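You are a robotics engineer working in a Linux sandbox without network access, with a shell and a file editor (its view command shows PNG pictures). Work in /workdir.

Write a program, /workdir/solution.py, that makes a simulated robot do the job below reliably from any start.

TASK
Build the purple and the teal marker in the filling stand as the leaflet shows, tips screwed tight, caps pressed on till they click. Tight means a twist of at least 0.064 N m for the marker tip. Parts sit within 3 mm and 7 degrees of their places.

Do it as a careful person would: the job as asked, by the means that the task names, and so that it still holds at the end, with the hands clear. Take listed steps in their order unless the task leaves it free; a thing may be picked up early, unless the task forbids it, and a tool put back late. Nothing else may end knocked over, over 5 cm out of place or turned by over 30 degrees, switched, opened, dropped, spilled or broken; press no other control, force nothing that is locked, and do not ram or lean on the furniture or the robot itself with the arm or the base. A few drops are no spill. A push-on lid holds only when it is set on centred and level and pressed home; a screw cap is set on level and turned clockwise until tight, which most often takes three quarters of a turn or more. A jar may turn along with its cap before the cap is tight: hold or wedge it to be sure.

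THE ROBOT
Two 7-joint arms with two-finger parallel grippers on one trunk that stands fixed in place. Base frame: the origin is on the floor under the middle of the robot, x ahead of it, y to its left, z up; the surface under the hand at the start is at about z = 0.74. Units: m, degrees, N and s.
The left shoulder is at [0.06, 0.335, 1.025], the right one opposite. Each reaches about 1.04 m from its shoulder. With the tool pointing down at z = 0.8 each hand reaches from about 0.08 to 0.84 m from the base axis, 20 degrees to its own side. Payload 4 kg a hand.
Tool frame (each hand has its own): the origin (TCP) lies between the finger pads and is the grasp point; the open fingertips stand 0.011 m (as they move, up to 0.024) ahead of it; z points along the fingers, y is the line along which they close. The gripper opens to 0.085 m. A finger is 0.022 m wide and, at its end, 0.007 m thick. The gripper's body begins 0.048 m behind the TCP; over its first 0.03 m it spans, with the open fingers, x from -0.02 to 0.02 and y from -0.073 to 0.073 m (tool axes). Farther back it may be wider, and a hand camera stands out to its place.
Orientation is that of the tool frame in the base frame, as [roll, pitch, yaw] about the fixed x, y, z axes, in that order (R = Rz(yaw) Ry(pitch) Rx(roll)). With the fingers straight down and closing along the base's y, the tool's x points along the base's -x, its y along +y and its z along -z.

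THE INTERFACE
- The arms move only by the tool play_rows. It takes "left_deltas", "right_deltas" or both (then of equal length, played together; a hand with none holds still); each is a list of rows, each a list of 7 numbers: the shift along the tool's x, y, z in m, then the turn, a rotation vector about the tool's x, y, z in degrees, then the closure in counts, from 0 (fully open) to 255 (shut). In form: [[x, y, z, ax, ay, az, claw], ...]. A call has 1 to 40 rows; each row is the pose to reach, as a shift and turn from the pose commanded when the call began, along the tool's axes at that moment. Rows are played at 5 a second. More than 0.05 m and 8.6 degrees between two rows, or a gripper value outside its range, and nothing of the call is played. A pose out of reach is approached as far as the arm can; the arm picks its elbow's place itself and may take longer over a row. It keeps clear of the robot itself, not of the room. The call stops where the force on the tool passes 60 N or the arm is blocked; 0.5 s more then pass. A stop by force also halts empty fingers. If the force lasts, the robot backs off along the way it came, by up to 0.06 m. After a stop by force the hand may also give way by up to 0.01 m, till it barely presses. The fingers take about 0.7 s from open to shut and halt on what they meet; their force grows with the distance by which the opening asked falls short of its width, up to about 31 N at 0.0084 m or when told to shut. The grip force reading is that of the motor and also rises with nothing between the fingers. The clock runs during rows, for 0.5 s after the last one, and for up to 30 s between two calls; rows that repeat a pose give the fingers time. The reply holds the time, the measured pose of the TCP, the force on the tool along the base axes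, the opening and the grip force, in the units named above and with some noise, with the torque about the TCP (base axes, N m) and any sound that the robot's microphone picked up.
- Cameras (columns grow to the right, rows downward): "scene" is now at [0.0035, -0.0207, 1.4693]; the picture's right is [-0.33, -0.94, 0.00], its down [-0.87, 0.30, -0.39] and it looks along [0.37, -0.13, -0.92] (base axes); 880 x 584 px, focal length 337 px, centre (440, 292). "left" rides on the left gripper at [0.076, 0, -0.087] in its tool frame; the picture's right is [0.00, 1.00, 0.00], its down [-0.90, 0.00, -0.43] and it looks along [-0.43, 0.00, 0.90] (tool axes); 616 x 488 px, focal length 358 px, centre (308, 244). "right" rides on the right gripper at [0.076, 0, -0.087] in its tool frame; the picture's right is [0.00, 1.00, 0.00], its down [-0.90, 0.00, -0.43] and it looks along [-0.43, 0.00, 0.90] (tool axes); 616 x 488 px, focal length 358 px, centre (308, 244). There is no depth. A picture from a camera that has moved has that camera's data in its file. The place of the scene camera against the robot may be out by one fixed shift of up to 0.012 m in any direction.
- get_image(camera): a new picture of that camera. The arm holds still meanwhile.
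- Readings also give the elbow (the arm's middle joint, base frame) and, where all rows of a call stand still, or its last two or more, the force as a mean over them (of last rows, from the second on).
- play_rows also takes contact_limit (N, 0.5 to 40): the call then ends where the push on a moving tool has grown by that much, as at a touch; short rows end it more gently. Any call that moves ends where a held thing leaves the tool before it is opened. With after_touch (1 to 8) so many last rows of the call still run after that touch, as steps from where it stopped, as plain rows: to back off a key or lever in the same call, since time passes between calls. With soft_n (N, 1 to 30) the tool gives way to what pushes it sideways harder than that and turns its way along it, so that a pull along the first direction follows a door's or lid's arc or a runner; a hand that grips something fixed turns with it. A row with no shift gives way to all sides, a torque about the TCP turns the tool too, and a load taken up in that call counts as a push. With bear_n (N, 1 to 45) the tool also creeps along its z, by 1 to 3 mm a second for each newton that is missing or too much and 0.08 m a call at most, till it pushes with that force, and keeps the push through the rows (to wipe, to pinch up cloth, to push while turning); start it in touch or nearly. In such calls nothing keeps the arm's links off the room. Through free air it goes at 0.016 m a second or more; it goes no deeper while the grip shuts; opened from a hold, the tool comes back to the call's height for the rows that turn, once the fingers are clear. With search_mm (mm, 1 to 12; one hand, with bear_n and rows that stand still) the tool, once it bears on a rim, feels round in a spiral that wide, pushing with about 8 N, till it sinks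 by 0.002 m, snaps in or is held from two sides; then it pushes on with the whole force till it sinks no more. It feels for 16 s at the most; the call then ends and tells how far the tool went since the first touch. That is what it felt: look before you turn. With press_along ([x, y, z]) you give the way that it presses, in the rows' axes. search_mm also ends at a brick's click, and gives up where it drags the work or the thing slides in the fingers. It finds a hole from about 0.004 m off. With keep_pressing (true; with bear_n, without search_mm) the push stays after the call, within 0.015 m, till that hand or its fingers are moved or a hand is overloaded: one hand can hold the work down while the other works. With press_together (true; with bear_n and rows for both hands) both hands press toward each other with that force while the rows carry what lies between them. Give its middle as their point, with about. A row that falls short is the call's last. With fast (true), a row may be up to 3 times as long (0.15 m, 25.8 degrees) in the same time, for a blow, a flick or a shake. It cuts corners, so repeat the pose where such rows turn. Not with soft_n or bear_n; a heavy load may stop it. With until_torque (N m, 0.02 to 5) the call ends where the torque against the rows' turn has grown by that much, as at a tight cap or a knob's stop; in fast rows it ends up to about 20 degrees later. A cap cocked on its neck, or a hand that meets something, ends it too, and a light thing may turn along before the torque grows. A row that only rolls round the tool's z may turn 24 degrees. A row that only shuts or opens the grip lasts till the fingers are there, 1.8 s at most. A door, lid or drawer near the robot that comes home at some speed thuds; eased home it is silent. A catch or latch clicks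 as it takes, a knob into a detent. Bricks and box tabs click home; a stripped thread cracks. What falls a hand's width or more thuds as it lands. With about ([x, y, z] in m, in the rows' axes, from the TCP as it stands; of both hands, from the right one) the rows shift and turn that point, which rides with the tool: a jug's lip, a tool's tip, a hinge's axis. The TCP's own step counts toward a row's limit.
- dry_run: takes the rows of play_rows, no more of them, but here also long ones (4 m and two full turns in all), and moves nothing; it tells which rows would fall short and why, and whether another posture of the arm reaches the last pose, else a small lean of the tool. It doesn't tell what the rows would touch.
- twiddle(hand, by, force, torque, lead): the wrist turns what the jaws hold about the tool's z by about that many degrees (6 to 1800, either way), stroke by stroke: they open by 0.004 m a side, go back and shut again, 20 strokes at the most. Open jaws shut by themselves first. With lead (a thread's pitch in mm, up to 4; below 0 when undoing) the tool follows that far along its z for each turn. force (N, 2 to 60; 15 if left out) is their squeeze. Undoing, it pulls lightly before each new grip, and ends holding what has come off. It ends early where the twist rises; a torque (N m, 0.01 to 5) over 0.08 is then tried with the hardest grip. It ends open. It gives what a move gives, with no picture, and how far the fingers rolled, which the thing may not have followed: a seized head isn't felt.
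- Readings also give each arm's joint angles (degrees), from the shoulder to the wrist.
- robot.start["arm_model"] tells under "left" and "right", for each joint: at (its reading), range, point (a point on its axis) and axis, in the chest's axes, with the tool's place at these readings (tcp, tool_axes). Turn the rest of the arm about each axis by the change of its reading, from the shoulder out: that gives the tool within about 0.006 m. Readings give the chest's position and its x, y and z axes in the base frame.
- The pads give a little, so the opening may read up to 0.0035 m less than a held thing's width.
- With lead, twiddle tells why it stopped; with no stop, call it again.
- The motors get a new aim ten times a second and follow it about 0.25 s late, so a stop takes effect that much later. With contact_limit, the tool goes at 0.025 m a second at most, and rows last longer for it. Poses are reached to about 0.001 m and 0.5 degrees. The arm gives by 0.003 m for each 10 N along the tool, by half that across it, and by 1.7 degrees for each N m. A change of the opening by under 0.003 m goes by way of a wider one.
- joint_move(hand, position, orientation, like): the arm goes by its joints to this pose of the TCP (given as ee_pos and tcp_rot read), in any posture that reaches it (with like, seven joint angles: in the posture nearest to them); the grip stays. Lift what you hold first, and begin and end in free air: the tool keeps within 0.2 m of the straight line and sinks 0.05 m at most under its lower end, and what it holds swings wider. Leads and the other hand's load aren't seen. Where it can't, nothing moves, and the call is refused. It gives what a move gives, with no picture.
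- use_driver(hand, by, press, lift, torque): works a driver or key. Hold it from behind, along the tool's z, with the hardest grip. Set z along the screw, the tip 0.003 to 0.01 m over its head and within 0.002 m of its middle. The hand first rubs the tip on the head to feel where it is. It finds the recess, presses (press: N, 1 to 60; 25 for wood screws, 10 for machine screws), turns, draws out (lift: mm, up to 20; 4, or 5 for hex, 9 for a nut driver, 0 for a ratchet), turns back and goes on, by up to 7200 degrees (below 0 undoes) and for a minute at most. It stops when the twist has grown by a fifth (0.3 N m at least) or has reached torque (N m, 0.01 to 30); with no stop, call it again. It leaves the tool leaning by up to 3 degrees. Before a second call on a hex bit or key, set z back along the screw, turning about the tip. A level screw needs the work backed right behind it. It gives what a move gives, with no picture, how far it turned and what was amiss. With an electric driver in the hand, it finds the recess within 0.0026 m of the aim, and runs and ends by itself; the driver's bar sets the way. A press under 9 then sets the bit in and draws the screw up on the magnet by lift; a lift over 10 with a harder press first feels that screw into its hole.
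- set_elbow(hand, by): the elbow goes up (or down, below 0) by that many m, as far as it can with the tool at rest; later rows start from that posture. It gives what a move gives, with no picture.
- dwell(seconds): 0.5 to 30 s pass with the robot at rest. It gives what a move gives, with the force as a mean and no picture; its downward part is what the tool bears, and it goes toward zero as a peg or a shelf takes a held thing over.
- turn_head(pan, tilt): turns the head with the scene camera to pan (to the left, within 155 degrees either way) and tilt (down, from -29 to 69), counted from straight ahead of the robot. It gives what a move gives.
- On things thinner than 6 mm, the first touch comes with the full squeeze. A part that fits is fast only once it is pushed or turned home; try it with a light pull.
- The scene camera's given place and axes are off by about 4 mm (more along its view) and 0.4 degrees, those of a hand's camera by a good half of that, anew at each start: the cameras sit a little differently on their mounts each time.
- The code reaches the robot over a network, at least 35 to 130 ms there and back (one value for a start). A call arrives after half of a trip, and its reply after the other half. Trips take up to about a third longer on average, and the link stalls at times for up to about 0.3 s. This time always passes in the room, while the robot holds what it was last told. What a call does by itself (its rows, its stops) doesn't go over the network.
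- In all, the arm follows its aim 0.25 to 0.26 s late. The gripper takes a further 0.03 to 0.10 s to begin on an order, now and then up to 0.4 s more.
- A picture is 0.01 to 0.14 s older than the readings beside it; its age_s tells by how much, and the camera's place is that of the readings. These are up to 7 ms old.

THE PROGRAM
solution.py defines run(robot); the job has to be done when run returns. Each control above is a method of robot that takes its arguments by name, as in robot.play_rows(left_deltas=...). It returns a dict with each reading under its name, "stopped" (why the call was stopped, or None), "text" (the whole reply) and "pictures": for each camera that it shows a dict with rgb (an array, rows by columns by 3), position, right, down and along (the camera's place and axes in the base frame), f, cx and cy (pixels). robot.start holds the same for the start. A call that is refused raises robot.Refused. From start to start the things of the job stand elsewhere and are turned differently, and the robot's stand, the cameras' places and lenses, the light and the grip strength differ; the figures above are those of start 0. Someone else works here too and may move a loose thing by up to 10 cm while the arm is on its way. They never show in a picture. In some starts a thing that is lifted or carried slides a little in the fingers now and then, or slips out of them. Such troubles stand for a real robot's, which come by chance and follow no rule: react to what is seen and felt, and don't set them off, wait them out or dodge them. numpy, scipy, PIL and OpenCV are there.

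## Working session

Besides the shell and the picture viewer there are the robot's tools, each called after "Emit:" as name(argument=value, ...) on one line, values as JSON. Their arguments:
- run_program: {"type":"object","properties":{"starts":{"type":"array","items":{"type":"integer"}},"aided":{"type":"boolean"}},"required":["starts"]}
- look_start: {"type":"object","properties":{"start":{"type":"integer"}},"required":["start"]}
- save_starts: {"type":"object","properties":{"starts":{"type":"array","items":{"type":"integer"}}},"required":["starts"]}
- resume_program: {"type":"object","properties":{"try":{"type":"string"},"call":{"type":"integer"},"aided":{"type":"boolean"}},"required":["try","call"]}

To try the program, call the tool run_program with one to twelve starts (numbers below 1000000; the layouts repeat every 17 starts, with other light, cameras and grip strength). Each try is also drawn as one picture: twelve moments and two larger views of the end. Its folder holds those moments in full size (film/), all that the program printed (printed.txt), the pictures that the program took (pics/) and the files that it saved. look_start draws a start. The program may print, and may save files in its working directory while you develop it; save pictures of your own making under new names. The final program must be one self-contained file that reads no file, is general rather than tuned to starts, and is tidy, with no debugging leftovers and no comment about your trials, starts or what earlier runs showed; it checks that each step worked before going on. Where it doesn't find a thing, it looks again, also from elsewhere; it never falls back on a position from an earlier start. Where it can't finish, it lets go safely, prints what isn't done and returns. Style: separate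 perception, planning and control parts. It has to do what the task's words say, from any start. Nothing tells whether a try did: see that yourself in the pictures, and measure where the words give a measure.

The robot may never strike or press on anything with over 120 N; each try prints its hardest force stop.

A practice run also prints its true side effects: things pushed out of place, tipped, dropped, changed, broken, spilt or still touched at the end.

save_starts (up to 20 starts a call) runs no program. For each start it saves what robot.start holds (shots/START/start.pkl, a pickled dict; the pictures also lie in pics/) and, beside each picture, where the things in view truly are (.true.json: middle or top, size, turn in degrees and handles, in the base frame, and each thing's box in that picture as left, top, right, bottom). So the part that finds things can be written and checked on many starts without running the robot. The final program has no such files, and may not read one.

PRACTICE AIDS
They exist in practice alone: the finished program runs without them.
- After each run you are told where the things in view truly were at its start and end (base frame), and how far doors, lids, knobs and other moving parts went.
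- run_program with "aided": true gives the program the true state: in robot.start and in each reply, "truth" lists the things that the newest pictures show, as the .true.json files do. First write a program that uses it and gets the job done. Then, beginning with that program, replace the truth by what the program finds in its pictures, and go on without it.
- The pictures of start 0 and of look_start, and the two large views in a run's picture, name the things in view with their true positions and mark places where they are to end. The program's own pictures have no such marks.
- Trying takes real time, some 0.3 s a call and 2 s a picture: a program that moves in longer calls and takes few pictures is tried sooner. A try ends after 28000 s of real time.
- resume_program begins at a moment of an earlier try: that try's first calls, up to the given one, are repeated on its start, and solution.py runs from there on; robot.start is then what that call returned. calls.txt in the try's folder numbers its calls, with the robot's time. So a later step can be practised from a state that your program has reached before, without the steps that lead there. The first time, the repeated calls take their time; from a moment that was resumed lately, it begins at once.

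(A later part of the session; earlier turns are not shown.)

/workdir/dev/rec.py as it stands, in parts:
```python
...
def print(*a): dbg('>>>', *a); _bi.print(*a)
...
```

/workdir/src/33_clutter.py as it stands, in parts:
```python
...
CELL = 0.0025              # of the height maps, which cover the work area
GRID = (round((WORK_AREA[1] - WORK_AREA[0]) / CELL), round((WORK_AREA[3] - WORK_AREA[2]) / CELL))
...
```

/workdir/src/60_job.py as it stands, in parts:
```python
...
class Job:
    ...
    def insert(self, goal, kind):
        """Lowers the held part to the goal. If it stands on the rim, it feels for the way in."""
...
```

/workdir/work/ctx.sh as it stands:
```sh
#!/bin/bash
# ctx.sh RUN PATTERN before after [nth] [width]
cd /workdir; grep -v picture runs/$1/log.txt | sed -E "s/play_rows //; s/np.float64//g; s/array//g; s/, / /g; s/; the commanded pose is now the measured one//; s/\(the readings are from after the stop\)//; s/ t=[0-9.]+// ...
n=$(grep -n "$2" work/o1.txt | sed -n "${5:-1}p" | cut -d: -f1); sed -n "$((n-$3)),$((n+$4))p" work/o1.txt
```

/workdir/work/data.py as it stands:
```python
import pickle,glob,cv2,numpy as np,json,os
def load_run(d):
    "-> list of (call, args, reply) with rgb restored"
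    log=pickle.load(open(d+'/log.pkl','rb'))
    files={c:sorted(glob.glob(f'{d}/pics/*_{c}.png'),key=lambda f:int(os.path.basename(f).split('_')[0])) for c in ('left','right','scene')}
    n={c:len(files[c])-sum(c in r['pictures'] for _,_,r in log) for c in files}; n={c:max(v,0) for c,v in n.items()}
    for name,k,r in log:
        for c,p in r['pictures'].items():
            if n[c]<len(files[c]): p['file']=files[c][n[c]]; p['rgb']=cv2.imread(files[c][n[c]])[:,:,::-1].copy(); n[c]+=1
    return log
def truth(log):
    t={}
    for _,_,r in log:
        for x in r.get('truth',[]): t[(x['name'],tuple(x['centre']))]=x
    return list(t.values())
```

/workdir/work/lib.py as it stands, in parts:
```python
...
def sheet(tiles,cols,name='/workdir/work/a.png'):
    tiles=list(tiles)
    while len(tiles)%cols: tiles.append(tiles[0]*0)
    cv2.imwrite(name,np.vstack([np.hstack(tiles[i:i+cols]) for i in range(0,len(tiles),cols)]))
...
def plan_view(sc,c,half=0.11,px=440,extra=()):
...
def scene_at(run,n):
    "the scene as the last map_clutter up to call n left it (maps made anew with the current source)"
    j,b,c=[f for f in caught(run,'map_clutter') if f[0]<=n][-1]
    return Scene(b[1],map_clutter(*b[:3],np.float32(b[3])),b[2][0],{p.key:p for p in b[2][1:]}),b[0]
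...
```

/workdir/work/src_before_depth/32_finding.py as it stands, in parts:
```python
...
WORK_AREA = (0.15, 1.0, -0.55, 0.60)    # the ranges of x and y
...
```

```bash
cd /workdir && cat src/42_planning.py; cat work/lib.py; cat dev/scatter.py; cat dev/rec.py dev/hooks.py
```

```text
# ======================================================================================
# Planning: how a part is taken and where it is set
# ======================================================================================

LEANS = (0, 12, 24, 35, 45, 55, 70, 90, 110, 135, 180)    # of the tool against the part's axis
MAX_LEAN = 55              # with more, a part has to be laid down and taken anew
MAX_TAKING_TILT = 46
PLAY = 0.016               # how much wider than a part the fingers open
NARROW_PLAY = 0.007        # and where there is little room
FLOOR_GAP = 0.002          # between the fingertips and what a part lies on
APPROACH = 0.11            # how far over a part the hand stops to look
PUSH_GAP = 0.008           # how far behind a part the shut fingers come down
PUSH_LENGTHS = (0.02, 0.04, 0.06, 0.08)
EASY_SPOT = np.array([0.46, -0.12])    # where the hands reach a part from all sides
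HAND_CHANGE_COST = 1.5
STAGING_COST = 5.0         # of laying a part down on the way
MAX_STAGINGS = 2
DEAD_END = 25.0            # of leaving it where no hand can take it yet
UNSTEADY = 60.0            # of standing a cartridge on its end


@dataclass(frozen=True, eq=False)
class Move:
    """A place where a hand takes, leaves or pushes a part."""
    cost: float = np.inf
    side: str = None
    tool: np.ndarray = None
    part: Part = None          # as it rests there
    spin: float = None         # about the marker's axis, if the part goes into the marker
    play: float = PLAY
    push: np.ndarray = None    # how far the shut fingers go on, if they push the part


def cheapest(moves):
    return min(moves, key=lambda move: move.cost, default=Move())


def grip(kind, lean, lying, offset=0.0):
    """The tool's pose in the frame of a part that it takes at a lean."""
    sine, cosine = np.sin(np.radians(lean)), np.cos(np.radians(lean))
    reach = fingertip_reach(kind.width)
    direct = abs(lean) <= MAX_LEAN
    along = (kind.front + reach * cosine + PAD_HALF_WIDTH * abs(sine) if direct
             else kind.waist + offset + 0.018 * cosine)
    across = (reach * abs(sine) / 2 if direct and not lying else
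              reach * abs(sine) + PAD_HALF_WIDTH * abs(cosine) - kind.width / 2 + FLOOR_GAP)
    return shift(x=np.sign(lean) * across, z=along) @ turn(y=lean) @ POINTING_DOWN


def grips(kind, lying, direct):
    """The grips to choose from, each with a cost of its own."""
    for lean in sorted({wrap(sign * lean) for lean in LEANS for sign in (1, -1)}, key=abs):
        if abs(lean) <= MAX_LEAN:
            end_on = kind is CARTRIDGE and 20 < lean < 50     # the camera could not tell its tilt
            yield grip(kind, lean, lying), 0.5 * (lying and lean < 0) + 3 * end_on
        elif not direct:
            for offset in (0.0, -0.022, 0.022, -0.036, 0.036) if lying and kind.length > 0.08 else (0.0,):
                yield grip(kind, lean, lying, offset), 40 * abs(offset)


def pushes(part):
    """Frames just behind a resting part, at its floor, whose x is a way to push it. A lying one is
    pushed on an end or broadside."""
    ways = [(part.middle(), angle) for angle in ((90, -90) if part.lying() else range(0, 360, 30))]
    if part.lying():
        ways += [(part.axis()[end], 180 * end + slant)
                 for end in (0, -1) for slant in (0, 5, -5, 18, -18, 40, -40)]
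    for aim, angle in ways:
        frame = turn(z=heading(part.pose[:3, 2]) + angle)
        behind = ((part.corners() - aim) @ frame[:3, 0]).min() - PUSH_GAP
        yield placed(frame, [*aim[:2], part.corners()[:, 2].min()]) @ shift(x=behind)


def pushing_poses(height):
    """Poses of the shut hand in such a frame, each with a cost of its own. Where the fingers point
    backward, they reach over a part of this height."""
    pads = box((-PAD_HALF_WIDTH, PAD_HALF_WIDTH), (-0.007, 0.007), (fingertip_reach(0.0),))
    leans = (0.0, 0.0), (0.45, 0.0), (0.9, 0.0), (0.0, 0.4), (0.0, -0.4), (-0.3, 0.0), (-0.6, 0.0)
    for yaw, lean, aside in itertools.product(range(0, 360, 90), leans, np.sin(np.linspace(-1.2, 1.2, 9))):
        tool = tool_pose(np.zeros(3), yaw, unit(np.array([*lean, -1.0])))
        x, y, z = transform(tool, pads).T
        position = (min(lean[0], 0.0) * height - x.max(), aside * np.ptp(y) / 2 - y.mean(),
                    FLOOR_GAP - z.min())
        yield placed(tool, position), 5 * np.hypot(*lean) + 3 * aside ** 2


def setting_pose(held, target, guard):
    """The tool pose that brings a held part to a target pose, or as near as the fingertips can
    while they stay over the guard height."""
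    tool = target @ inverse(held.pose)
    lowest = transform(tool, fingertips(held.kind.width))[:, 2].min()
    return raised(tool, max(guard - lowest, 0.0))


def seating_pose(held, stand, spin):
    """The tool pose that sets a held part into its marker, and the part as it comes to rest."""
    kind = held.kind
    target = raised(stand.seat(*held.key).pose, kind.landing - kind.seat) @ turn(z=spin)
    return setting_pose(held, target, stand.pose[2, 3] + kind.guard), held.at(target)


def free_spots(obstacles, count=2):
    """The roomiest spots of the table within easy reach."""
    room = obstacles.room
    spots = lattice((0.36, 0.56), (-0.26, 0.10), (obstacles.table,) * 2, 0.02)
    merits = (np.minimum(room[cell_under(spots)], 0.11)
              - 0.05 * np.linalg.norm(spots[:, :2] - EASY_SPOT, axis=1))
    for _ in range(count):
        best = spots[np.argmax(merits)]
        merits[np.linalg.norm(spots - best, axis=1) < 0.08] = -1
        if room[cell_under(best)] > 0.05:
            yield best


class Planner:
    """Plans the way of one part into its marker, by way of the table if no grip serves for both
    taking and setting it."""

    def __init__(self, scene, key, busy_side):
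        self.scene, self.key, self.busy_side = scene, key, busy_side
        self.kind, self.colour = key
        things = scene.things(without=key)
        without_marker = [scene.stand.with_marker(self.colour, []), *things[1:]]
        level = scene.loose[key].corners()[:, 2].min() - scene.table if key in scene.loose else 0.0
        self.obstacles = {side: Obstacles(scene, things, side, level * (level > 0.015)) for side in SIDE_SIGN}
        self.seat_obstacles = {side: Obstacles(scene, without_marker, side) for side in SIDE_SIGN}
        self.points = {play: hand_points(self.kind.width + play) for play in (PLAY, NARROW_PLAY)}
        self.onward_costs, self.known_stages = {}, {}

    def cost(self, side, tool, obstacles, points=None, rise=APPROACH):
        """What it costs a hand to come down to a pose and to leave it again."""
        strain = max(Posture.at(side, pose).cost() for pose in (tool, raised(tool, rise)))
        if strain >= BLOCKED:
            return strain
        return strain + obstacles[side].cost(tool, self.points[PLAY] if points is None else points)

    def seating(self, side, held):
        """The best way to set a held part into its marker."""
        def move(spin):
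            tool, part = seating_pose(held, self.scene.stand, spin)
            if tool_tilt(tool) > MAX_LEAN + 12:
                return Move()
            rise = max(self.kind.mouth - self.kind.landing + 0.035, 0.06)
            return Move(self.cost(side, tool, self.seat_obstacles, rise=rise), side, tool, part, spin)

        return cheapest(map(move, self.kind.spins))

    def rests(self):
        """Ways to leave the part on the table."""
        for spot in free_spots(self.obstacles["right"]):
            yield Part(*self.key, shift(*spot))
            for way in range(0, 360, 45):
                part = lying_part(*self.key, spot[2], way)
                yield part.at(shift(*(spot - part.middle())[:2]) @ part.pose)

    def stages(self, stagings=MAX_STAGINGS):
        """The ways to leave the part on the table, with the cost of that and of going on from there."""
        if stagings not in self.known_stages:
            upright_cost = UNSTEADY * (self.kind is CARTRIDGE)
            self.known_stages[stagings] = [
                (part, STAGING_COST + (1.0 if part.lying() else upright_cost)
                 + self.taking(part, stagings - 1).cost) for part in self.rests()]
        return self.known_stages[stagings]

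    def laying(self, side, held, stages):
        """The best way to set a held part on the table."""
        def moves():
            for part, cost in stages:
                for spin in (0, 180) if part.lying() else self.kind.spins:
                    target = part.pose @ turn(z=spin)
                    tool = setting_pose(held, target, self.scene.table + FLOOR_GAP / 2)
                    fall = (tool @ held.pose - target)[2, 3]
                    if tool_tilt(tool) < MAX_LEAN + 12 and fall < 0.02 and cost < BLOCKED:
                        yield Move(cost + 500 * fall + self.cost(side, tool, self.obstacles),
                                   side, tool, held.at(target))

        return cheapest(moves())

    def onward(self, side, held, stagings=MAX_STAGINGS):
        """The best thing to do with a held part, if it may be laid down so many times."""
        move = self.seating(side, held)
        if not stagings or move.cost < STAGING_COST:
            return move
        return cheapest([move, self.laying(side, held, self.stages(stagings))])

    def taking(self, part, stagings=MAX_STAGINGS):
        """The best way to take a resting part, if it may be laid down so many times."""
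        move = self.best_grip(part, 0)
        return move if not stagings or move.cost < STAGING_COST else self.best_grip(part, stagings)

    def best_grip(self, part, stagings):
        best, lying = Move(), part.lying()
        for side, (hold, own_cost), spin, play in itertools.product(
                SIDE_SIGN, grips(self.kind, lying, not stagings), (0, 180) if lying else self.kind.spins,
                (PLAY, NARROW_PLAY)):
            resting = part.at(part.pose @ turn(z=spin))
            tool = resting.pose @ hold
            cost = (own_cost + HAND_CHANGE_COST * (side != self.busy_side) + 2.5 * (play != PLAY)
                    + (tool_tilt(tool) / 40) ** 2)
            if tool_tilt(tool) > MAX_TAKING_TILT or cost >= best.cost:
                continue
            cost += self.cost(side, tool, self.obstacles, self.points[play])
            if cost < min(best.cost, BLOCKED):
                case = (side, hold.tobytes(), stagings)
                if case not in self.onward_costs:
                    self.onward_costs[case] = self.onward(side, part.at(inverse(hold)), stagings).cost
                best = cheapest([best, Move(cost + self.onward_costs[case], side, tool, resting,
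                                            play=play)])
        return best

    def pushing(self, part):
        """The best way to push a part that is hemmed in to where a hand can take it."""
        return cheapest(move for frame in pushes(part) for move in self.pushes_along(frame, part))

    def pushes_along(self, frame, part):
        """The best push of each length along the x of a frame, as far as there is room."""
        def room(length):
            return self.obstacles["right"].room[cell_under(part.axis() + length * way)]

        def outcome(length):
            taking = self.taking(part.at(shift(*length * way) @ part.pose))
            dead_end = (DEAD_END + min((cost for _, cost in self.stages()), default=0.0)
                        - 40 * length * way[:2] @ unit(EASY_SPOT - part.middle()[:2]))
            return min(taking.cost, dead_end) + 400 * np.mean(np.maximum(0.03 - room(length), 0))

        def go_on(distance, obstacles):
            for index in np.flatnonzero(costs < BLOCKED):
                side, tool = moves[index].side, shift(*distance * way) @ moves[index].tool
                costs[index] = max(costs[index], self.cost(side, tool, obstacles, points))

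        way, points = frame[:3, 0], hand_points(0.0)
        moves = [Move(cost + HAND_CHANGE_COST * (side != self.busy_side), side, frame @ pose, part)
                 for side in SIDE_SIGN for pose, cost in pushing_poses(np.ptp(part.corners()[:, 2]))]
        costs = np.zeros(len(moves))
        go_on(0.0, self.all_obstacles)
        narrowest = min(room(0).min(), self.kind.width / 2) - 0.003
        for length in PUSH_LENGTHS:
            travel = PUSH_GAP + length
            go_on(travel - 0.01, self.obstacles)
            go_on(travel, self.obstacles)
            if costs.min() >= BLOCKED or room(length).min() < narrowest:
                return
            move = cheapest(replace(move, cost=move.cost + cost) for move, cost in zip(moves, costs))
            yield replace(move, cost=move.cost + 30 * length + outcome(length), push=travel * way)

    @cached_property
    def all_obstacles(self):
        """The obstacles with the part itself among them."""
        return {side: Obstacles(self.scene, self.scene.things(), side, obstacles.level)
                for side, obstacles in self.obstacles.items()}

    def freeing(self, part):
        """The best way to free a part that is hemmed in: to push it, or to take a neighbour away."""
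        def taking_away(other):
            move = Planner(self.scene, other.key, self.busy_side).taking(other)
            rest = {key: loose for key, loose in self.scene.loose.items() if key != other.key}
            after = Planner(replace(self.scene, loose=rest), self.key, self.busy_side)
            return replace(move, cost=move.cost + STAGING_COST
                           + min(after.taking(part).cost, after.pushing(part).cost))

        neighbours = [other for key, other in self.scene.loose.items() if key != self.key
                      and not other.doubtful and np.linalg.norm(other.middle() - part.middle()) < 0.08]
        return cheapest([self.pushing(part), *map(taking_away, neighbours)])

    def from_above(self, part, hold, turning=False):
        """The best upright tool pose on a part in its marker; a turning hand needs room all round."""
        def moves():
            for side in SIDE_SIGN:
                tools = [part.pose @ turn(z=spin) @ hold for spin in ANY_SPIN]
                room = max(self.seat_obstacles[side].cost(tool, self.points[PLAY]) for tool in tools)
                for tool in tools:
                    yield Move(self.cost(side, tool, self.seat_obstacles, rise=0.04) + turning * room
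                               + HAND_CHANGE_COST * (side != self.busy_side)
                               + abs(Posture.at(side, tool).roll) / 300, side, tool, part)

        return cheapest(moves())
import glob as _g
exec(''.join(open(f).read() for f in sorted(_g.glob('/workdir/src/[1-4]*.py'))))
from data import *
np.set_printoptions(precision=3,suppress=True,linewidth=170)
def tool_of(r,side):
    T=shift(*r[side+'_ee_pos']); T[:3,:3]=Rotation.from_euler('xyz',r[side+'_tcp_rot'],degrees=True).as_matrix(); return T
def views_of(log):
    cams={s:Camera(log[0][2]['pictures'][s],tool_of(log[0][2],s)) for s in ('left','right')}; V=[]; last=None
    for i,(n,k,r) in enumerate(log):
        if 'right_ee_pos' in r: last=r
        for s in ('left','right'):
            if s in r['pictures'] and 'rgb' in r['pictures'][s]:
                v=View(r['pictures'][s],cams[s],tool_of(last,s),last[s+'_opening']); v.side=s; v.call=i; V.append(v)
    return cams,V
def draw(v,things,sc=1.0,crop=None,fingers=False,edges=None):
    im=(255*np.clip(v.rgb[:,:,::-1]/255,0,1)**0.6).astype(np.uint8).copy()
    if fingers: im[v.fingers,2]=120
    o=np.zeros(2)
    if crop is not None:
        c,h=crop; sc=sc/(2*h); o=np.array(c)-h; n=int(round(2*h*sc))
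        im=cv2.warpAffine(im,np.array([[sc,0,-o[0]*sc],[0,sc,-o[1]*sc]]),(n,n),flags=cv2.INTER_CUBIC)
    else: im=cv2.warpAffine(im,np.array([[sc,0,0],[0,sc,0.]]),tuple((v.size*sc).astype(int)),flags=cv2.INTER_CUBIC)
    for p in silhouettes(v,things): cv2.polylines(im,[np.clip((p.polygon-o)*sc*16,-1e6,1e6).astype(np.int32)],True,(0,255,255),1,cv2.LINE_AA,4)
    if edges:
        for g in edges.groups:
            for p in (g[2]-o)*sc: cv2.circle(im,tuple(int(round(u)) for u in p),1,(0,0,255),-1)
    return im
def sheet(tiles,cols,name='/workdir/work/a.png'):
    tiles=list(tiles)
    while len(tiles)%cols: tiles.append(tiles[0]*0)
    cv2.imwrite(name,np.vstack([np.hstack(tiles[i:i+cols]) for i in range(0,len(tiles),cols)]))
NAMES={'barrel':'marker barrel','cartridge':'ink cartridge','tip':'marker tip','cap':'marker cap'}
def caught(run,name):
    "-> list of (call, args, result) rebuilt with the current source"
    log=load_run(f'/workdir/runs/{run}'); K={k.name:k for k in BUILD_ORDER}
    def un(o):
        if isinstance(o,list): return [un(x) for x in o]
        if not isinstance(o,tuple): return o
        if o[0]=='Kind': return K[o[1]]
        if o[0]=='Part': return Part(K[o[1]],o[2],o[3],tuple(o[4]))
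        if o[0]=='Stand': return Stand(o[1],tuple(un(o[2])))
        if o[0]=='Scene': return Scene(o[1],o[2],un(o[3]),{p.key:p for p in un(o[4])})
        c=Camera.__new__(Camera); c.mount,c.gains,c.edge_bias=o[5:8]; c.calibrated=True
        v=View(list(log[o[1]][2]['pictures'].values())[0],c,o[2],o[3],un(o[4])); v.call=o[1]; return v
    return [(i,un(a),un(r)) for n,i,a,r in pickle.load(open(f'/workdir/runs/{run}/caught.pkl','rb')) if n==name]
def mm(v): return (np.asarray(v)*1e3).round(1)
def scene_after(run,n):
    "the scene of the first survey that ends after call n, with its views"
    i,a,r=next(f for f in caught(run,'find_parts') if f[0]>n); j,b,c=next(f for f in caught(run,'map_clutter') if f[0]>=i)
    st=a[2]; return Scene(b[1],c.astype(np.float32),st,{p.key:p for p in r}),a[1]
def plan_view(sc,c,half=0.11,px=440,extra=()):
    "top view of clutter and things round c; x up, y left"
    s=px/(2*half); to=lambda P:np.c_[(c[1]+half-np.asarray(P)[:,1])*s,(c[0]+half-np.asarray(P)[:,0])*s]
    u,v=np.meshgrid(np.arange(px),np.arange(px)); P=np.stack([c[0]+half-v/s,c[1]+half-u/s],-1).reshape(-1,2)
    h=sc.clutter[cell_under(P)].reshape(px,px); g=np.where(h>0,np.clip(90+h*2500,0,255),30).astype(np.uint8); im=np.dstack([g,g,g]).copy()
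    for t in sc.things():
        for k in t.solids(): cv2.polylines(im,[np.round(hull(to(k))).astype(np.int32)],True,(0,255,255),1)
    for k,col in extra: cv2.polylines(im,[np.round(hull(to(k))).astype(np.int32)],True,col,1)
    return im
def top_view(v,c,z,half=0.11,px=440):
    s=px/(2*half); u,w=np.meshgrid(np.arange(px),np.arange(px)); P=np.stack([c[0]+half-w/s,c[1]+half-u/s,0*u+z],-1)
    return (255*np.clip(v.sample(v.project(P))[:,:,::-1]/255,0,1)**0.6).astype(np.uint8)
K={k.name:k for k in BUILD_ORDER}
def resurvey(run,n):
    "like scene_after, with the current perception"
    i,a,r=next(f for f in caught(run,'find_parts') if f[0]>n); st=a[2]; V=a[1]; table=st.pose[2,3]-STAND_SIZE[2]
    sc=Scene(table,None,st,find_parts([tuple(k) for k in a[0]],V,st)); sc.clutter=map_clutter(V,table,sc.things(),scene_after(run,0)[0].clutter); return sc,V
def mv(m):
    if m.tool is None: return 'none'
    return 'cost %.1f %s tool %s yaw %.0f tilt %.0f play %.0f push %s'%(m.cost,m.side,mm(m.tool[:3,3]),tool_yaw(m.tool),tool_tilt(m.tool),m.play*1e3,None if m.push is None else mm(m.push))
def scene_at(run,n):
    "the scene as the last map_clutter up to call n left it (maps made anew with the current source)"
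    j,b,c=[f for f in caught(run,'map_clutter') if f[0]<=n][-1]
    return Scene(b[1],map_clutter(*b[:3],np.float32(b[3])),b[2][0],{p.key:p for p in b[2][1:]}),b[0]
def show_push(run,n,key,side='right'):
    sc,V=scene_at(run,n); p=sc.loose[key]; P=Planner(sc,key,side); print(run,n,'take',mv(P.taking(p))); m=P.pushing(p); print('  push',mv(m)); ex=[]
    if m.tool is not None:
        q=p.at(shift(*m.push-PUSH_GAP*unit(m.push))@p.pose); print('  then',mv(P.taking(q)))
        ex=[(transform(s@m.tool,box(*b)),(0,0,255)) for s in (np.eye(4),shift(*m.push)) for b in finger_boxes(0.0)[0::5]]+[(q.corners(),(0,255,0))]
    return plan_view(sc,p.middle(),extra=ex)

# ---- development only: practise the recovery by letting go of parts at awkward places ----
_scattered = set(); _take0 = Job.take; _srng = []
ZONES = dict(near=((0.24, 0.31), (-0.36, 0.25)), right=((0.32, 0.75), (-0.40, -0.30)), far=((0.72, 0.80), (-0.33, 0.10)), left=((0.32, 0.66), (0.13, 0.28)))
def _take(self, move):
    _take0(self, move); arm = self.arm; key = arm.load.key
    if not _srng: _srng.append(np.random.default_rng(int(abs(arm.pose[:3, 3].sum()) * 1e4) + SCATTER_SEED))
    rng = _srng[0]
    if key in _scattered: return
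    _scattered.add(key)
    if rng.uniform() > SCATTER_SHARE: return
    zone = rng.choice(SCATTER_ZONES); (x0, x1), (y0, y1) = ZONES[zone]; obs, pts = self.obstacles(), arm.points()
    for _ in range(400):
        spot = np.array([rng.uniform(x0, x1), rng.uniform(y0, y1), 0.0])
        tool = tool_pose(spot, rng.uniform(0, 360), unit(np.array([*rng.uniform(-0.7, 0.7, 2), -1.0])))
        held = arm.load.at(tool @ arm.load.pose)
        tool = shift(*(spot - held.middle())[:2], self.scene.table + rng.uniform(0.008, 0.05) - held.corners()[:, 2].min()) @ tool
        around = transform(shift(*spot), box((-0.05, 0.0), (-0.03, 0.03), (0.0,)))
        if zone == 'near' and self.scene.clutter[cell_under(around)].max() > 0: continue
        if max(Posture.at(arm.side, p).cost() for p in (tool, raised(tool, 0.1))) < 3 and obs.cost(tool, pts) < 1 and route(arm.side, arm.pose, arm.roll, tool, pts, obs): break
    else: return dbg('-- no scatter pose', zone)
    self.travel(tool)
    dbg('-- DROP', zone, arm.load, _mm(arm.load.at(arm.pose @ arm.load.pose).middle()))
    arm.set_opening(arm.opening + 0.015); arm.play([arm.pose] * 3)
Job.take = _take
SCATTER_SEED = 1; SCATTER_SHARE = 0.75; SCATTER_ZONES = ['near', 'near', 'near', 'right', 'far', 'left']
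MAX_TROUBLES = 3


# ---- development only ----
import pickle as _pk, time as _tm, traceback as _tb, builtins as _bi
np.set_printoptions(precision=4, suppress=True, linewidth=200)
_out = open('log.txt', 'w')
def dbg(*a): _bi.print(*a, file=_out, flush=True)
def print(*a): dbg('>>>', *a); _bi.print(*a)
class _Rec:
    def __init__(s, robot):
        s._r = robot; s.start = robot.start; s.Refused = robot.Refused; s.log = [('start', {}, s._slim(robot.start))]; s.last = robot.start; s.truth = {}; s.side = 'right'; globals()['REC'] = s
    def _slim(s, r):
        r = dict(r); r['pictures'] = {c: {k: v for k, v in p.items() if k != 'rgb'} for c, p in r.get('pictures', {}).items()}; return r
    def __getattr__(s, name):
        f = getattr(s._r, name)
        def call(**k):
            r = f(**k); s.log.append((name, k, s._slim(r)))
            if 'time' in r: s.last = r
            if name == 'get_image': s.truth = r.get('truth', [])
            extra = [l for l in r['text'].split('\n') if not l.startswith(('left_', 'right_', 'time', 'chest', 'head pan', 'left joints allow', 'right joints allow'))]
            side = s.side = s.side if name == 'dwell' else 'left' if 'left_deltas' in k or k.get('hand') == 'left' or k.get('camera') == 'left' else 'right'
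            if name not in ('get_image', 'dry_run'):
                dbg('  #%d %s t=%s' % (len(s.log) - 1, name, r.get('time')), side[0], len(k.get(side + '_deltas', [])), {a: b for a, b in k.items() if 'deltas' not in a} or '', r[side + '_ee_pos'], r[side + '_tcp_rot'], 'F', r[side + '_contact_force'], 'w', r[side + '_opening'], 'J', [round(j) for j in r[side + '_joint angles']], 'E', [round(j, 2) for j in r[side + '_elbow']], r['stopped'] or '', extra or '')
            elif name == 'dry_run':
                if 'every row' not in r['text']: dbg('  #%d dry' % (len(s.log) - 1), r['text'][:300])
            else: dbg('  #%d picture' % (len(s.log) - 1), k['camera'])
            return r
        return call
    def save(s): _pk.dump(s.log, open('log.pkl', 'wb'))
_run = run
def run(robot):
    r = _Rec(robot)
    try: _run(r)
    except Exception: print(_tb.format_exc())
    finally: r.save()


# ---- development only: log what perception and planning decide ----
def _mm(v): return (np.asarray(v) * 1e3).round(1)
def _wrap(owner, name, show):
    f = getattr(owner, name) if not isinstance(owner, dict) else owner[name]
    def g(*a, **k):
        t = _tm.process_time(); r = f(*a, **k)
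        try: dbg('* %s (%.1fs)' % (name, _tm.process_time() - t), show(r, *a, **k))
        except Exception as e: dbg('* %s hook error %r' % (name, e))
        return r
    if isinstance(owner, dict): owner[name] = g
    else: setattr(owner, name, g)
def _mv(m):
    if m.tool is None: return 'none'
    h = inverse(m.tool) @ m.part.pose
    return 'cost %.1f %s %s tool %s yaw %.0f tilt %.0f lean %.0f spin %s lying %s%s %s' % (m.cost, m.side, m.part, _mm(m.tool[:3, 3]), tool_yaw(m.tool), tool_tilt(m.tool), np.degrees(np.arctan2(h[0, 2], -h[2, 2])), m.spin, m.part.lying(), '' if m.push is None else ' PUSH %s' % _mm(m.push), {k: round(float(v), 2) for k, v in vars(Posture.at(m.side, m.tool)).items()})
def _pre(name, show):
    f = getattr(Job, name)
    def g(self, *a, **k):
        dbg('== %s' % name, show(*a, **k)); return f(self, *a, **k)
    setattr(Job, name, g)
for _n in ('take', 'lay', 'seat', 'push'): _pre(_n, _mv)
_pre('come_over', lambda m, *a: _mv(m))
for _n in ('survey', 'search', 'screw', 'press', 'inspect'): _pre(_n, lambda k, *a: k[1] + ' ' + k[0].name)
_G = globals()
_NAMES={'barrel':'marker barrel','cartridge':'ink cartridge','tip':'marker tip','cap':'marker cap'}
def _true(p, R=np.eye(3)):
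    T = [t for t in REC.truth if t['name'] == _NAMES[p.kind.name]]
    if not T: return ''
    t = min(T, key=lambda t: np.linalg.norm(np.array(t['centre']) - p.middle()))
    return 'TRUE-EST %s tilt %s/%.0f' % (_mm((np.array(t['centre']) - p.middle()) @ R), t['tilt'], np.degrees(np.arccos(np.clip(p.pose[2, 2], -1, 1))))
_wrap(_G, 'find_stand', lambda r, *a: r and (_mm(r.middle()), round(heading(r.pose[:3, 0]), 1)))
_wrap(_G, 'calibrate', lambda r, c, *a: (c.calibrated, _mm(r.middle()), _mm(c.mount[:3, 3]), round(c.edge_bias, 2)))
_wrap(_G, 'find_parts', lambda r, w, *a: ' | '.join('%s %s%s' % (p, _mm(p.middle()).round().astype(int), (' lying %.0f' % heading(p.pose[:3, 2]) if p.lying() else '') + '?' * p.doubtful) for p in r.values()) + ''.join(' MISSING %s %s' % (k[1], k[0].name) for k in w if k not in r))
_wrap(_G, 'track_resting', lambda r, p, *a: r and (_mm(r.middle()), 'moved', _mm(r.middle() - p.middle()), round(gap(r.pose, p.pose)[1], 1), _true(r)))
_wrap(_G, 'track_held', lambda r, v, *a: r and ('foot', _mm(r.pose[:3, 3]), 'moved', _mm(r.pose[:3, 3] - v.load.pose[:3, 3]), turn_vector(r.pose @ inverse(v.load.pose)).round(1), _true(r.at(v.tool @ r.pose), v.tool[:3, :3])))
_wrap(_G, 'fit_marker', lambda r, s, c, *a, **k: (_mm(r[0].middle() - s.middle()), round(gap(r[0].pose, s.pose)[1], 2), 'seat', _mm(r[0].seat(CAP, c).pose[:2, 3]), r[1].matched, r[1].expected))
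_wrap(_G, 'measure_top', lambda r, s, c, *a: r and ('over seat', _mm(r.height_of(r.marker(c)[-1]) - r.marker(c)[-1].kind.seat), _true(r.marker(c)[-1])))
_wrap(_G, 'find_stray', lambda r, *a: r and (str(r), _mm(r.middle()), 'heading %.0f' % heading(r.pose[:3, 2]), _true(r)))
_f0 = Job.insert
def _ins(self, goal, kind):
    dbg('-- insert goal', _mm(goal[:3, 3]), 'off', _mm(self.arm.pose[:3, 3] - goal[:3, 3]))
    try: return _f0(self, goal, kind)
    finally: dbg('-- inserted off', _mm(self.arm.pose[:3, 3] - goal[:3, 3]))
Job.insert = _ins
_got = []; _views = {}; _keep = []
def _dump(o):
    n = type(o).__name__
    if n == 'View': return ('View', _views[id(o)], o.tool, o.opening, _dump(o.load), o.camera.mount.copy(), o.camera.gains, o.camera.edge_bias)
    if n == 'Part': return ('Part', o.kind.name, o.colour, o.pose, o.bare)
    if n == 'Kind': return ('Kind', o.name)
    if n == 'Stand': return ('Stand', o.pose, _dump(list(o.built)))
    if n == 'Scene': return ('Scene', o.table, o.clutter.astype(np.float16), _dump(o.stand), _dump(list(o.loose.values())))
    if n in ('list', 'tuple', 'dict_values'): return [_dump(x) for x in o]
    if n == 'dict': return [_dump(x) for x in o.values()]
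    if n in ('Fit', 'Camera'): return None
    return o
_l0 = Arm.look
def _look(self):
    v = _l0(self); _views[id(v)] = len(REC.log) - 1; return v
Arm.look = _look
def _catch(n):
    f = _G[n]
    def g(*a, **k):
        d = _dump(a); r = f(*a, **k); _got.append((n, len(REC.log) - 1, d, _dump(r))); return r
    _G[n] = g
for _n in ('track_held', 'track_resting', 'fit_marker', 'measure_top', 'find_parts', 'find_stand', 'map_clutter', 'scene_changed', 'find_stray'): _catch(_n)
_s0 = _Rec.save
def _save(s): _s0(s); _pk.dump(_got, open('caught.pkl', 'wb'))
_Rec.save = _save
```

View /workdir/start0/pics/000_scene.png

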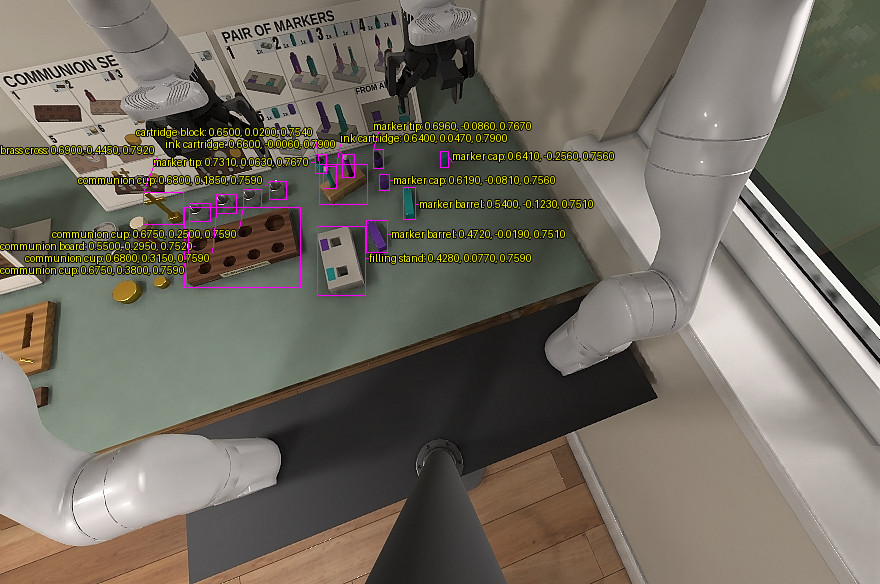

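```bash
cd /workdir && cat src/10_geometry.py | sed -n 1,60p; grep -n "WORK_AREA\|FAR_PART\|LEAFLET_SLOPE" src/*.py; ls runs | tr '\n' ' '; cat work/t58.py work/t62.py work/t64.py work/t56.py
```

```text
"""Builds the purple and the teal marker in the filling stand.

The file has five parts: geometry, models of the things and of the hand, perception (what is
where), planning (how to take, carry and set it), and control (the arms and the job itself).
Poses are 4 x 4 matrices in the base frame; lengths are in metres and angles in degrees.
"""
import itertools
from contextlib import suppress
from dataclasses import dataclass, replace
from functools import cached_property, partial

import cv2
import numpy as np
from scipy.ndimage import median_filter
from scipy.optimize import least_squares
from scipy.spatial.transform import Rotation

# ======================================================================================
# Geometry
# ======================================================================================

UP = np.array([0.0, 0.0, 1.0])
POINTING_DOWN = np.diag([-1.0, 1.0, -1.0, 1.0])


def unit(vector):
    return vector / max(np.linalg.norm(vector), 1e-12)


def cross(a, b):
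    return np.array([a[1] * b[2] - a[2] * b[1], a[2] * b[0] - a[0] * b[2], a[0] * b[1] - a[1] * b[0]])


def wrap(angle):
    return (angle + 180.0) % 360.0 - 180.0


def angle_about(axis, first, second):
    """The angle from one vector to another, about an axis square to both."""
    return np.degrees(np.arctan2(cross(first, second) @ axis, first @ second))


def shift(x=0.0, y=0.0, z=0.0):
    pose = np.eye(4)
    pose[:3, 3] = x, y, z
    return pose


def turn(x=0.0, y=0.0, z=0.0):
    """The turn by a rotation vector."""
    pose = np.eye(4)
    pose[:3, :3] = cv2.Rodrigues(np.radians([x, y, z]))[0]
    return pose


def swing(start, end):
    """The shortest turn that takes one unit vector to another."""
    axis = cross(start, end)
    return turn(*unit(axis) * np.degrees(np.arctan2(np.linalg.norm(axis), start @ end)))

src/20_models.py:67:LEAFLET_SLOPE = 1.5
src/32_finding.py:7:WORK_AREA = (0.15, 1.0, -0.55, 0.60)    # the ranges of x and y
src/32_finding.py:8:FAR_PART = 0.70            # the leaflet stands beyond this x
src/32_finding.py:68:        if not within(WORK_AREA, spot):
src/32_finding.py:117:        on_sheet = part.middle()[0] > FAR_PART and max(
src/32_finding.py:144:                 if within((WORK_AREA[0], STAND_LIMIT, *WORK_AREA[2:]), view.at_height(middle, table + 0.02))]
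src/33_clutter.py:10:GRID = (round((WORK_AREA[1] - WORK_AREA[0]) / CELL), round((WORK_AREA[3] - WORK_AREA[2]) / CELL))
src/33_clutter.py:15:    return (np.asarray(points)[..., :2] - (WORK_AREA[0], WORK_AREA[2])) / CELL
src/33_clutter.py:31:    inward = heights[:round((FAR_PART - WORK_AREA[0]) / CELL):-1]
src/33_clutter.py:50:        plane = np.array([[0, CELL, WORK_AREA[0]], [CELL, 0, WORK_AREA[2]],
src/33_clutter.py:71:    heights[behind >= 0] = 0.005 + LEAFLET_SLOPE * behind[behind >= 0]
src/33_clutter.py:72:    near = slice(round((NEAR_EDGE - WORK_AREA[0]) / CELL))
002_start0 003_start0 004_start0 005_start0 006_start0 007_start0 008_start0 009_start0 010_start0 011_start0 012_start1 012_start10 012_start11 012_start12 012_start2 012_start3 012_start4 012_start5 012_start6 012_start7 012_start8 012_start9 013_start1 014_start1 015_start0 015_start1 016_start2 016_start3 016_start4 016_start5 016_start6 016_start7 017_start10 017_start11 017_start12 017_start13 017_start3 017_start5 017_start8 017_start9 018_start12 018_start13 018_start14 018_start15 018_start16 018_start9 019_start0 019_start1 019_start2 019_start4 019_start6 019_start7 020_start0 020_start1 020_start14 020_start5 021_start5 022_start5 023_start1 024_start1 025_start10 025_start11 025_start12 025_start3 025_start8 025_start9 026_start1003 026_start1004 026_start1005 026_start1006 026_start1007 026_start1008 027_start12 028_start9 029_start9 030_start1004 031_start0 031_start1 031_start2 031_start4 031_start5 031_start6 032_start0 032_start13 032_start14 032_start15 032_start16 032_start7 033_start1009 033_start1010 033_start1011 033_start1012 033_start1013 033_start1014 033_start1015 033_start1016 033_start1017 033_start1018 033_start1019 034_start1013 035_start0 035_start10 035_start13 035_start15 035_start3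 035_start7 import sys,time; sys.path.insert(0,'/workdir/work')
from lib import *
sc,V=scene_after('033_start1013',0)
sc.clutter=np.zeros(GRID,np.float32); sc.clutter[:round((0.18-WORK_AREA[0])/CELL)]=0.05
sc.stand=sc.stand.at(shift(0.0,0.0,0.0)@sc.stand.pose)
xs=np.arange(0.78,0.199,-0.04); ys=np.arange(0.44,-0.441,-0.04)
for kind,lying in ((BARREL,True),(CARTRIDGE,True),(CAP,False)):
    key=(kind,'purple'); sc.loose={}
    P=Planner(sc,key,'right'); print(kind.name,lying,'number of the 12 headings without a plan; columns y=0.44..-0.44')
    for x in xs:
        row=''
        for y in ys:
            n=0
            for way in range(0,360,30) if lying else (0,):
                p=lying_part(*key,sc.table,way) if lying else Part(*key,shift(z=sc.table))
                p=p.at(shift(*(np.array([x,y,0])-p.middle())[:2])@p.pose)
                ok=False
                for side,(hold,own),spin in itertools.product(SIDE_SIGN,grips(kind,lying,False),(0,180) if lying else kind.spins):
                    tool=p.pose@turn(z=spin)@hold
                    if tool_tilt(tool)<=MAX_TAKING_TILT and P.cost(side,tool,P.obstacles,P.points[NARROW_PLAY])<BLOCKED: ok=True; break
                n+=not ok
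            row+=' %2s'%(n if n else '.')
        print('%.2f'%x,row,flush=True)
import sys,time; sys.path.insert(0,'/workdir/work')
from lib import *
sc,V=scene_after('033_start1013',0)
sc.clutter=np.zeros(GRID,np.float32); sc.clutter[:round((0.18-WORK_AREA[0])/CELL)]=0.05
kind=K[sys.argv[1]]; key=(kind,'purple'); sc.loose={}
P0=Planner(sc,key,'right'); P0.stages()
ys=np.arange(-0.05,-0.42,-0.06)
print(kind.name,'per heading 0,60..300: pushes needed, X = no way; columns',ys)
for x in (0.30,0.26,0.22):
    row=''
    for y in ys:
        for way in range(0,360,60):
            p=lying_part(*key,sc.table,way+10); p=p.at(shift(*(np.array([x,y,0])-p.middle())[:2])@p.pose); out='X'
            for n in range(4):
                if P0.taking(p).cost<BLOCKED: out=str(n) if n else '.'; break
                sc.loose={key:p}; P=Planner(sc,key,'right'); P.known_stages,P.onward_costs=P0.known_stages,P0.onward_costs
                m=P.pushing(p)
                if m.cost>=BLOCKED: break
                p=p.at(shift(*m.push-PUSH_GAP*unit(m.push))@p.pose)
            row+=out
        row+=' '
    print('%.2f'%x,row,flush=True)
import glob,pickle,numpy as np,sys
for f in sorted(glob.glob('/workdir/runs/0[23][0-9]_*/log.pkl')):
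    log=pickle.load(open(f,'rb')); out=[]
    for s in ('left','right'):
        J=np.array([r[s+'_joint angles'] for n,k,r in log if s+'_joint angles' in r]); i=np.abs(J[:,2]).argmax()
        if abs(J[i,2])>65 or np.abs(J[:,0]).max()>105: out.append('%s maxJ1 %.0f, at max J3 %s'%(s,np.abs(J[:,0]).max(),J[i].round().astype(int)))
    if out: print(f.split('/')[-2],*out)
import sys,time; sys.path.insert(0,'/workdir/work')
from lib import *
for run in sys.argv[1:]:
    sc,V=scene_after(run,0)
    out=[]
    for kind in BUILD_ORDER:
        for c in COLOURS:
            key=(kind,c)
            if key not in sc.loose: out.append('%s %s MISSING'%(c,kind.name)); continue
            t=time.time(); m=Planner(sc,key,'right').taking(sc.loose[key]); out.append('%s %s %.1f(%.1fs)'%(c[0],kind.name[:4],m.cost,time.time()-t))
        for c in COLOURS:
            sc.loose.pop((kind,c),None); sc.stand=sc.stand.with_marker(c,[*sc.stand.marker(c),sc.stand.seat(kind,c)])
    print(run,mm(sc.stand.middle())[:2],' '.join(out))
```

```bash
cd /workdir && cat > work/t70.py <<'EOF'
import sys; sys.path.insert(0,'/workdir/work')
from lib import *
tiles=[]
for run in sys.argv[1:]:
    sc,V=scene_at(run,120)
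    im=plan_view(sc,np.array([0.575,-0.10]),half=0.47,px=470)
    cv2.putText(im,run,(5,15),0,0.5,(0,0,255),1); tiles.append(im)
    h=sc.clutter; ys=WORK_AREA[2]+CELL*np.arange(GRID[1])
    print(run,[ (round(WORK_AREA[0]+CELL*r,2), round(ys[np.argmax(h[r]<0.002)],3)) for r in range(20,260,30)])
sheet(tiles,3)
EOF
python work/t70.py 033_start1009 033_start1010 033_start1012 033_start1015 033_start1018 035_start0; work/ctx.sh 035_start0 "force" 1 1 1 260 | head -20; grep -n "stopped\|passed 60\|60 N" runs/035_start0/log.txt | cut -c1-330 | head
```

```text
033_start1009 [(0.2, np.float64(-0.55)), (0.28, np.float64(-0.375)), (0.35, np.float64(-0.342)), (0.43, np.float64(-0.488)), (0.5, np.float64(-0.483)), (0.57, np.float64(-0.458)), (0.65, np.float64(-0.455)), (0.73, np.float64(-0.465))]
033_start1010 [(0.2, np.float64(-0.245)), (0.28, np.float64(-0.383)), (0.35, np.float64(-0.35)), (0.43, np.float64(-0.485)), (0.5, np.float64(-0.485)), (0.57, np.float64(-0.455)), (0.65, np.float64(-0.452)), (0.73, np.float64(-0.473))]
033_start1012 [(0.2, np.float64(-0.215)), (0.28, np.float64(-0.378)), (0.35, np.float64(-0.488)), (0.43, np.float64(-0.485)), (0.5, np.float64(-0.47)), (0.57, np.float64(-0.455)), (0.65, np.float64(-0.455)), (0.73, np.float64(-0.47))]
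033_start1015 [(0.2, np.float64(-0.55)), (0.28, np.float64(-0.38)), (0.35, np.float64(-0.485)), (0.43, np.float64(-0.488)), (0.5, np.float64(-0.483)), (0.57, np.float64(-0.455)), (0.65, np.float64(-0.45)), (0.73, np.float64(-0.458))]
033_start1018 [(0.2, np.float64(-0.253)), (0.28, np.float64(-0.385)), (0.35, np.float64(-0.483)), (0.43, np.float64(-0.483)), (0.5, np.float64(-0.48)), (0.57, np.float64(-0.452)), (0.65, np.float64(-0.448)), (0.73, np.float64(-0.468))]
035_start0 [(0.2, np.float64(-0.25)), (0.28, np.float64(-0.38)), (0.35, np.float64(-0.483)), (0.43, np.float64(-0.485)), (0.5, np.float64(-0.485)), (0.57, np.float64(-0.455)), (0.65, np.float64(-0.455)), (0.73, np.float64(-0.473))]
 #191 r 8 [0.4007 -0.3819 0.9305] [179.8 0.2 -5.0] F [-0.1 0.2 0.1] J [8 14 21 115 -6 52 10] E [0.16 -0.32 1.43] 
 #192 r 5 [0.4206 -0.386 0.9073] [179.5 -0.1 -6.1] F [0.2 1.6 1.2] J [7 18 20 114 -8 49 11] E [0.19 -0.32 1.42] stopped in row 3 right hand: the force on the tool passed its limit at 60 N [stops so far: 1 the hardest at 60 N stopped in row 3 right hand: the fo
>>> purple barrel: the right arm stopped short stopped in row 3 right hand: the force on the tool passed its limit at 60 N 
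236:  #192 play_rows t=321.8 r 5  [0.4206, -0.386, 0.9073] [179.5, -0.1, -6.1] F [0.2, 1.6, 1.2] w 0.0276 J [7, 18, 20, 114, -8, 49, 11] E [0.19, -0.32, 1.42] stopped in row 3 (right hand): the force on the tool passed its limit at 60 N (the readings are from after the stop); the commanded pose is now the measured one ['stops so
237:>>> purple barrel: the right arm stopped short (stopped in row 3 (right hand): the force on the tool passed its limit at 60 N (the readings are from after the stop); the commanded pose is now the measured one)
238:  #193 play_rows t=323.0 r 2  [0.4206, -0.383, 0.907] [179.3, -0.1, -5.9] F [-0.2, 6.6, -0.7] w 0.039 J [8, 18, 20, 114, -7, 49, 10] E [0.19, -0.32, 1.43]  ['stops so far: 1, the hardest at 60 N']
239:  #194 play_rows t=325.2 r 8  [0.4194, -0.3872, 0.9778] [179.7, -0.1, -6.1] F [-0.1, -0.3, -0.9] w 0.0395 J [8, 12, 21, 107, -4, 62, 8] E [0.15, -0.32, 1.44]  ['stops so far: 1, the hardest at 60 N']
241:  #195 play_rows t=327.8 r 8  [0.4358, -0.2602, 1.0035] [-170.8, -8.6, 41.2] F [-0.3, 0.1, 0.1] w 0.0852 J [7, 12, 8, 103, -16, 66, 49] E [0.15, -0.33, 1.43]  ['stops so far: 1, the hardest at 60 N']
242:  #196 play_rows t=330.1 r 9  [0.4494, -0.1298, 1.0281] [-179.6, -25.8, 90.1] F [-0.4, -0.5, -0.4] w 0.0852 J [5, 15, -5, 98, -27, 65, 91] E [0.17, -0.33, 1.43]  ['stops so far: 1, the hardest at 60 N']
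244:  #198 play_rows t=332.0 r 6  [0.544, 0.0408, 1.0296] [-179.8, -25.4, 90.0] F [-0.3, 0.4, 0.1] w 0.0852 J [24, 34, -5, 68, -22, 68, 69] E [0.28, -0.24, 1.37]  ['stops so far: 1, the hardest at 60 N']
245:  #199 play_rows t=333.4 r 4  [0.5809, 0.1067, 1.0287] [179.9, -25.5, 89.9] F [-0.9, -0.2, 0.2] w 0.0852 J [29, 44, -4, 51, -20, 73, 62] E [0.32, -0.2, 1.33]  ['stops so far: 1, the hardest at 60 N']
247:  #201 play_rows t=335.6 r 8  [0.5854, 0.0832, 1.0284] [179.6, -19.0, 41.5] F [-0.5, -0.1, 0.0] w 0.0852 J [45, 38, 16, 60, -13, 65, 11] E [0.24, -0.15, 1.36]  ['stops so far: 1, the hardest at 60 N']
248:  #202 play_rows t=337.8 r 8  [0.5879, 0.0596, 1.0277] [-180.0, -25.3, 0.1] F [-0.1, -0.1, -0.2] w 0.0852 J [61, 38, 34, 66, -6, 60, -35] E [0.19, -0.1, 1.36]  ['stops so far: 1, the hardest at 60 N']
```

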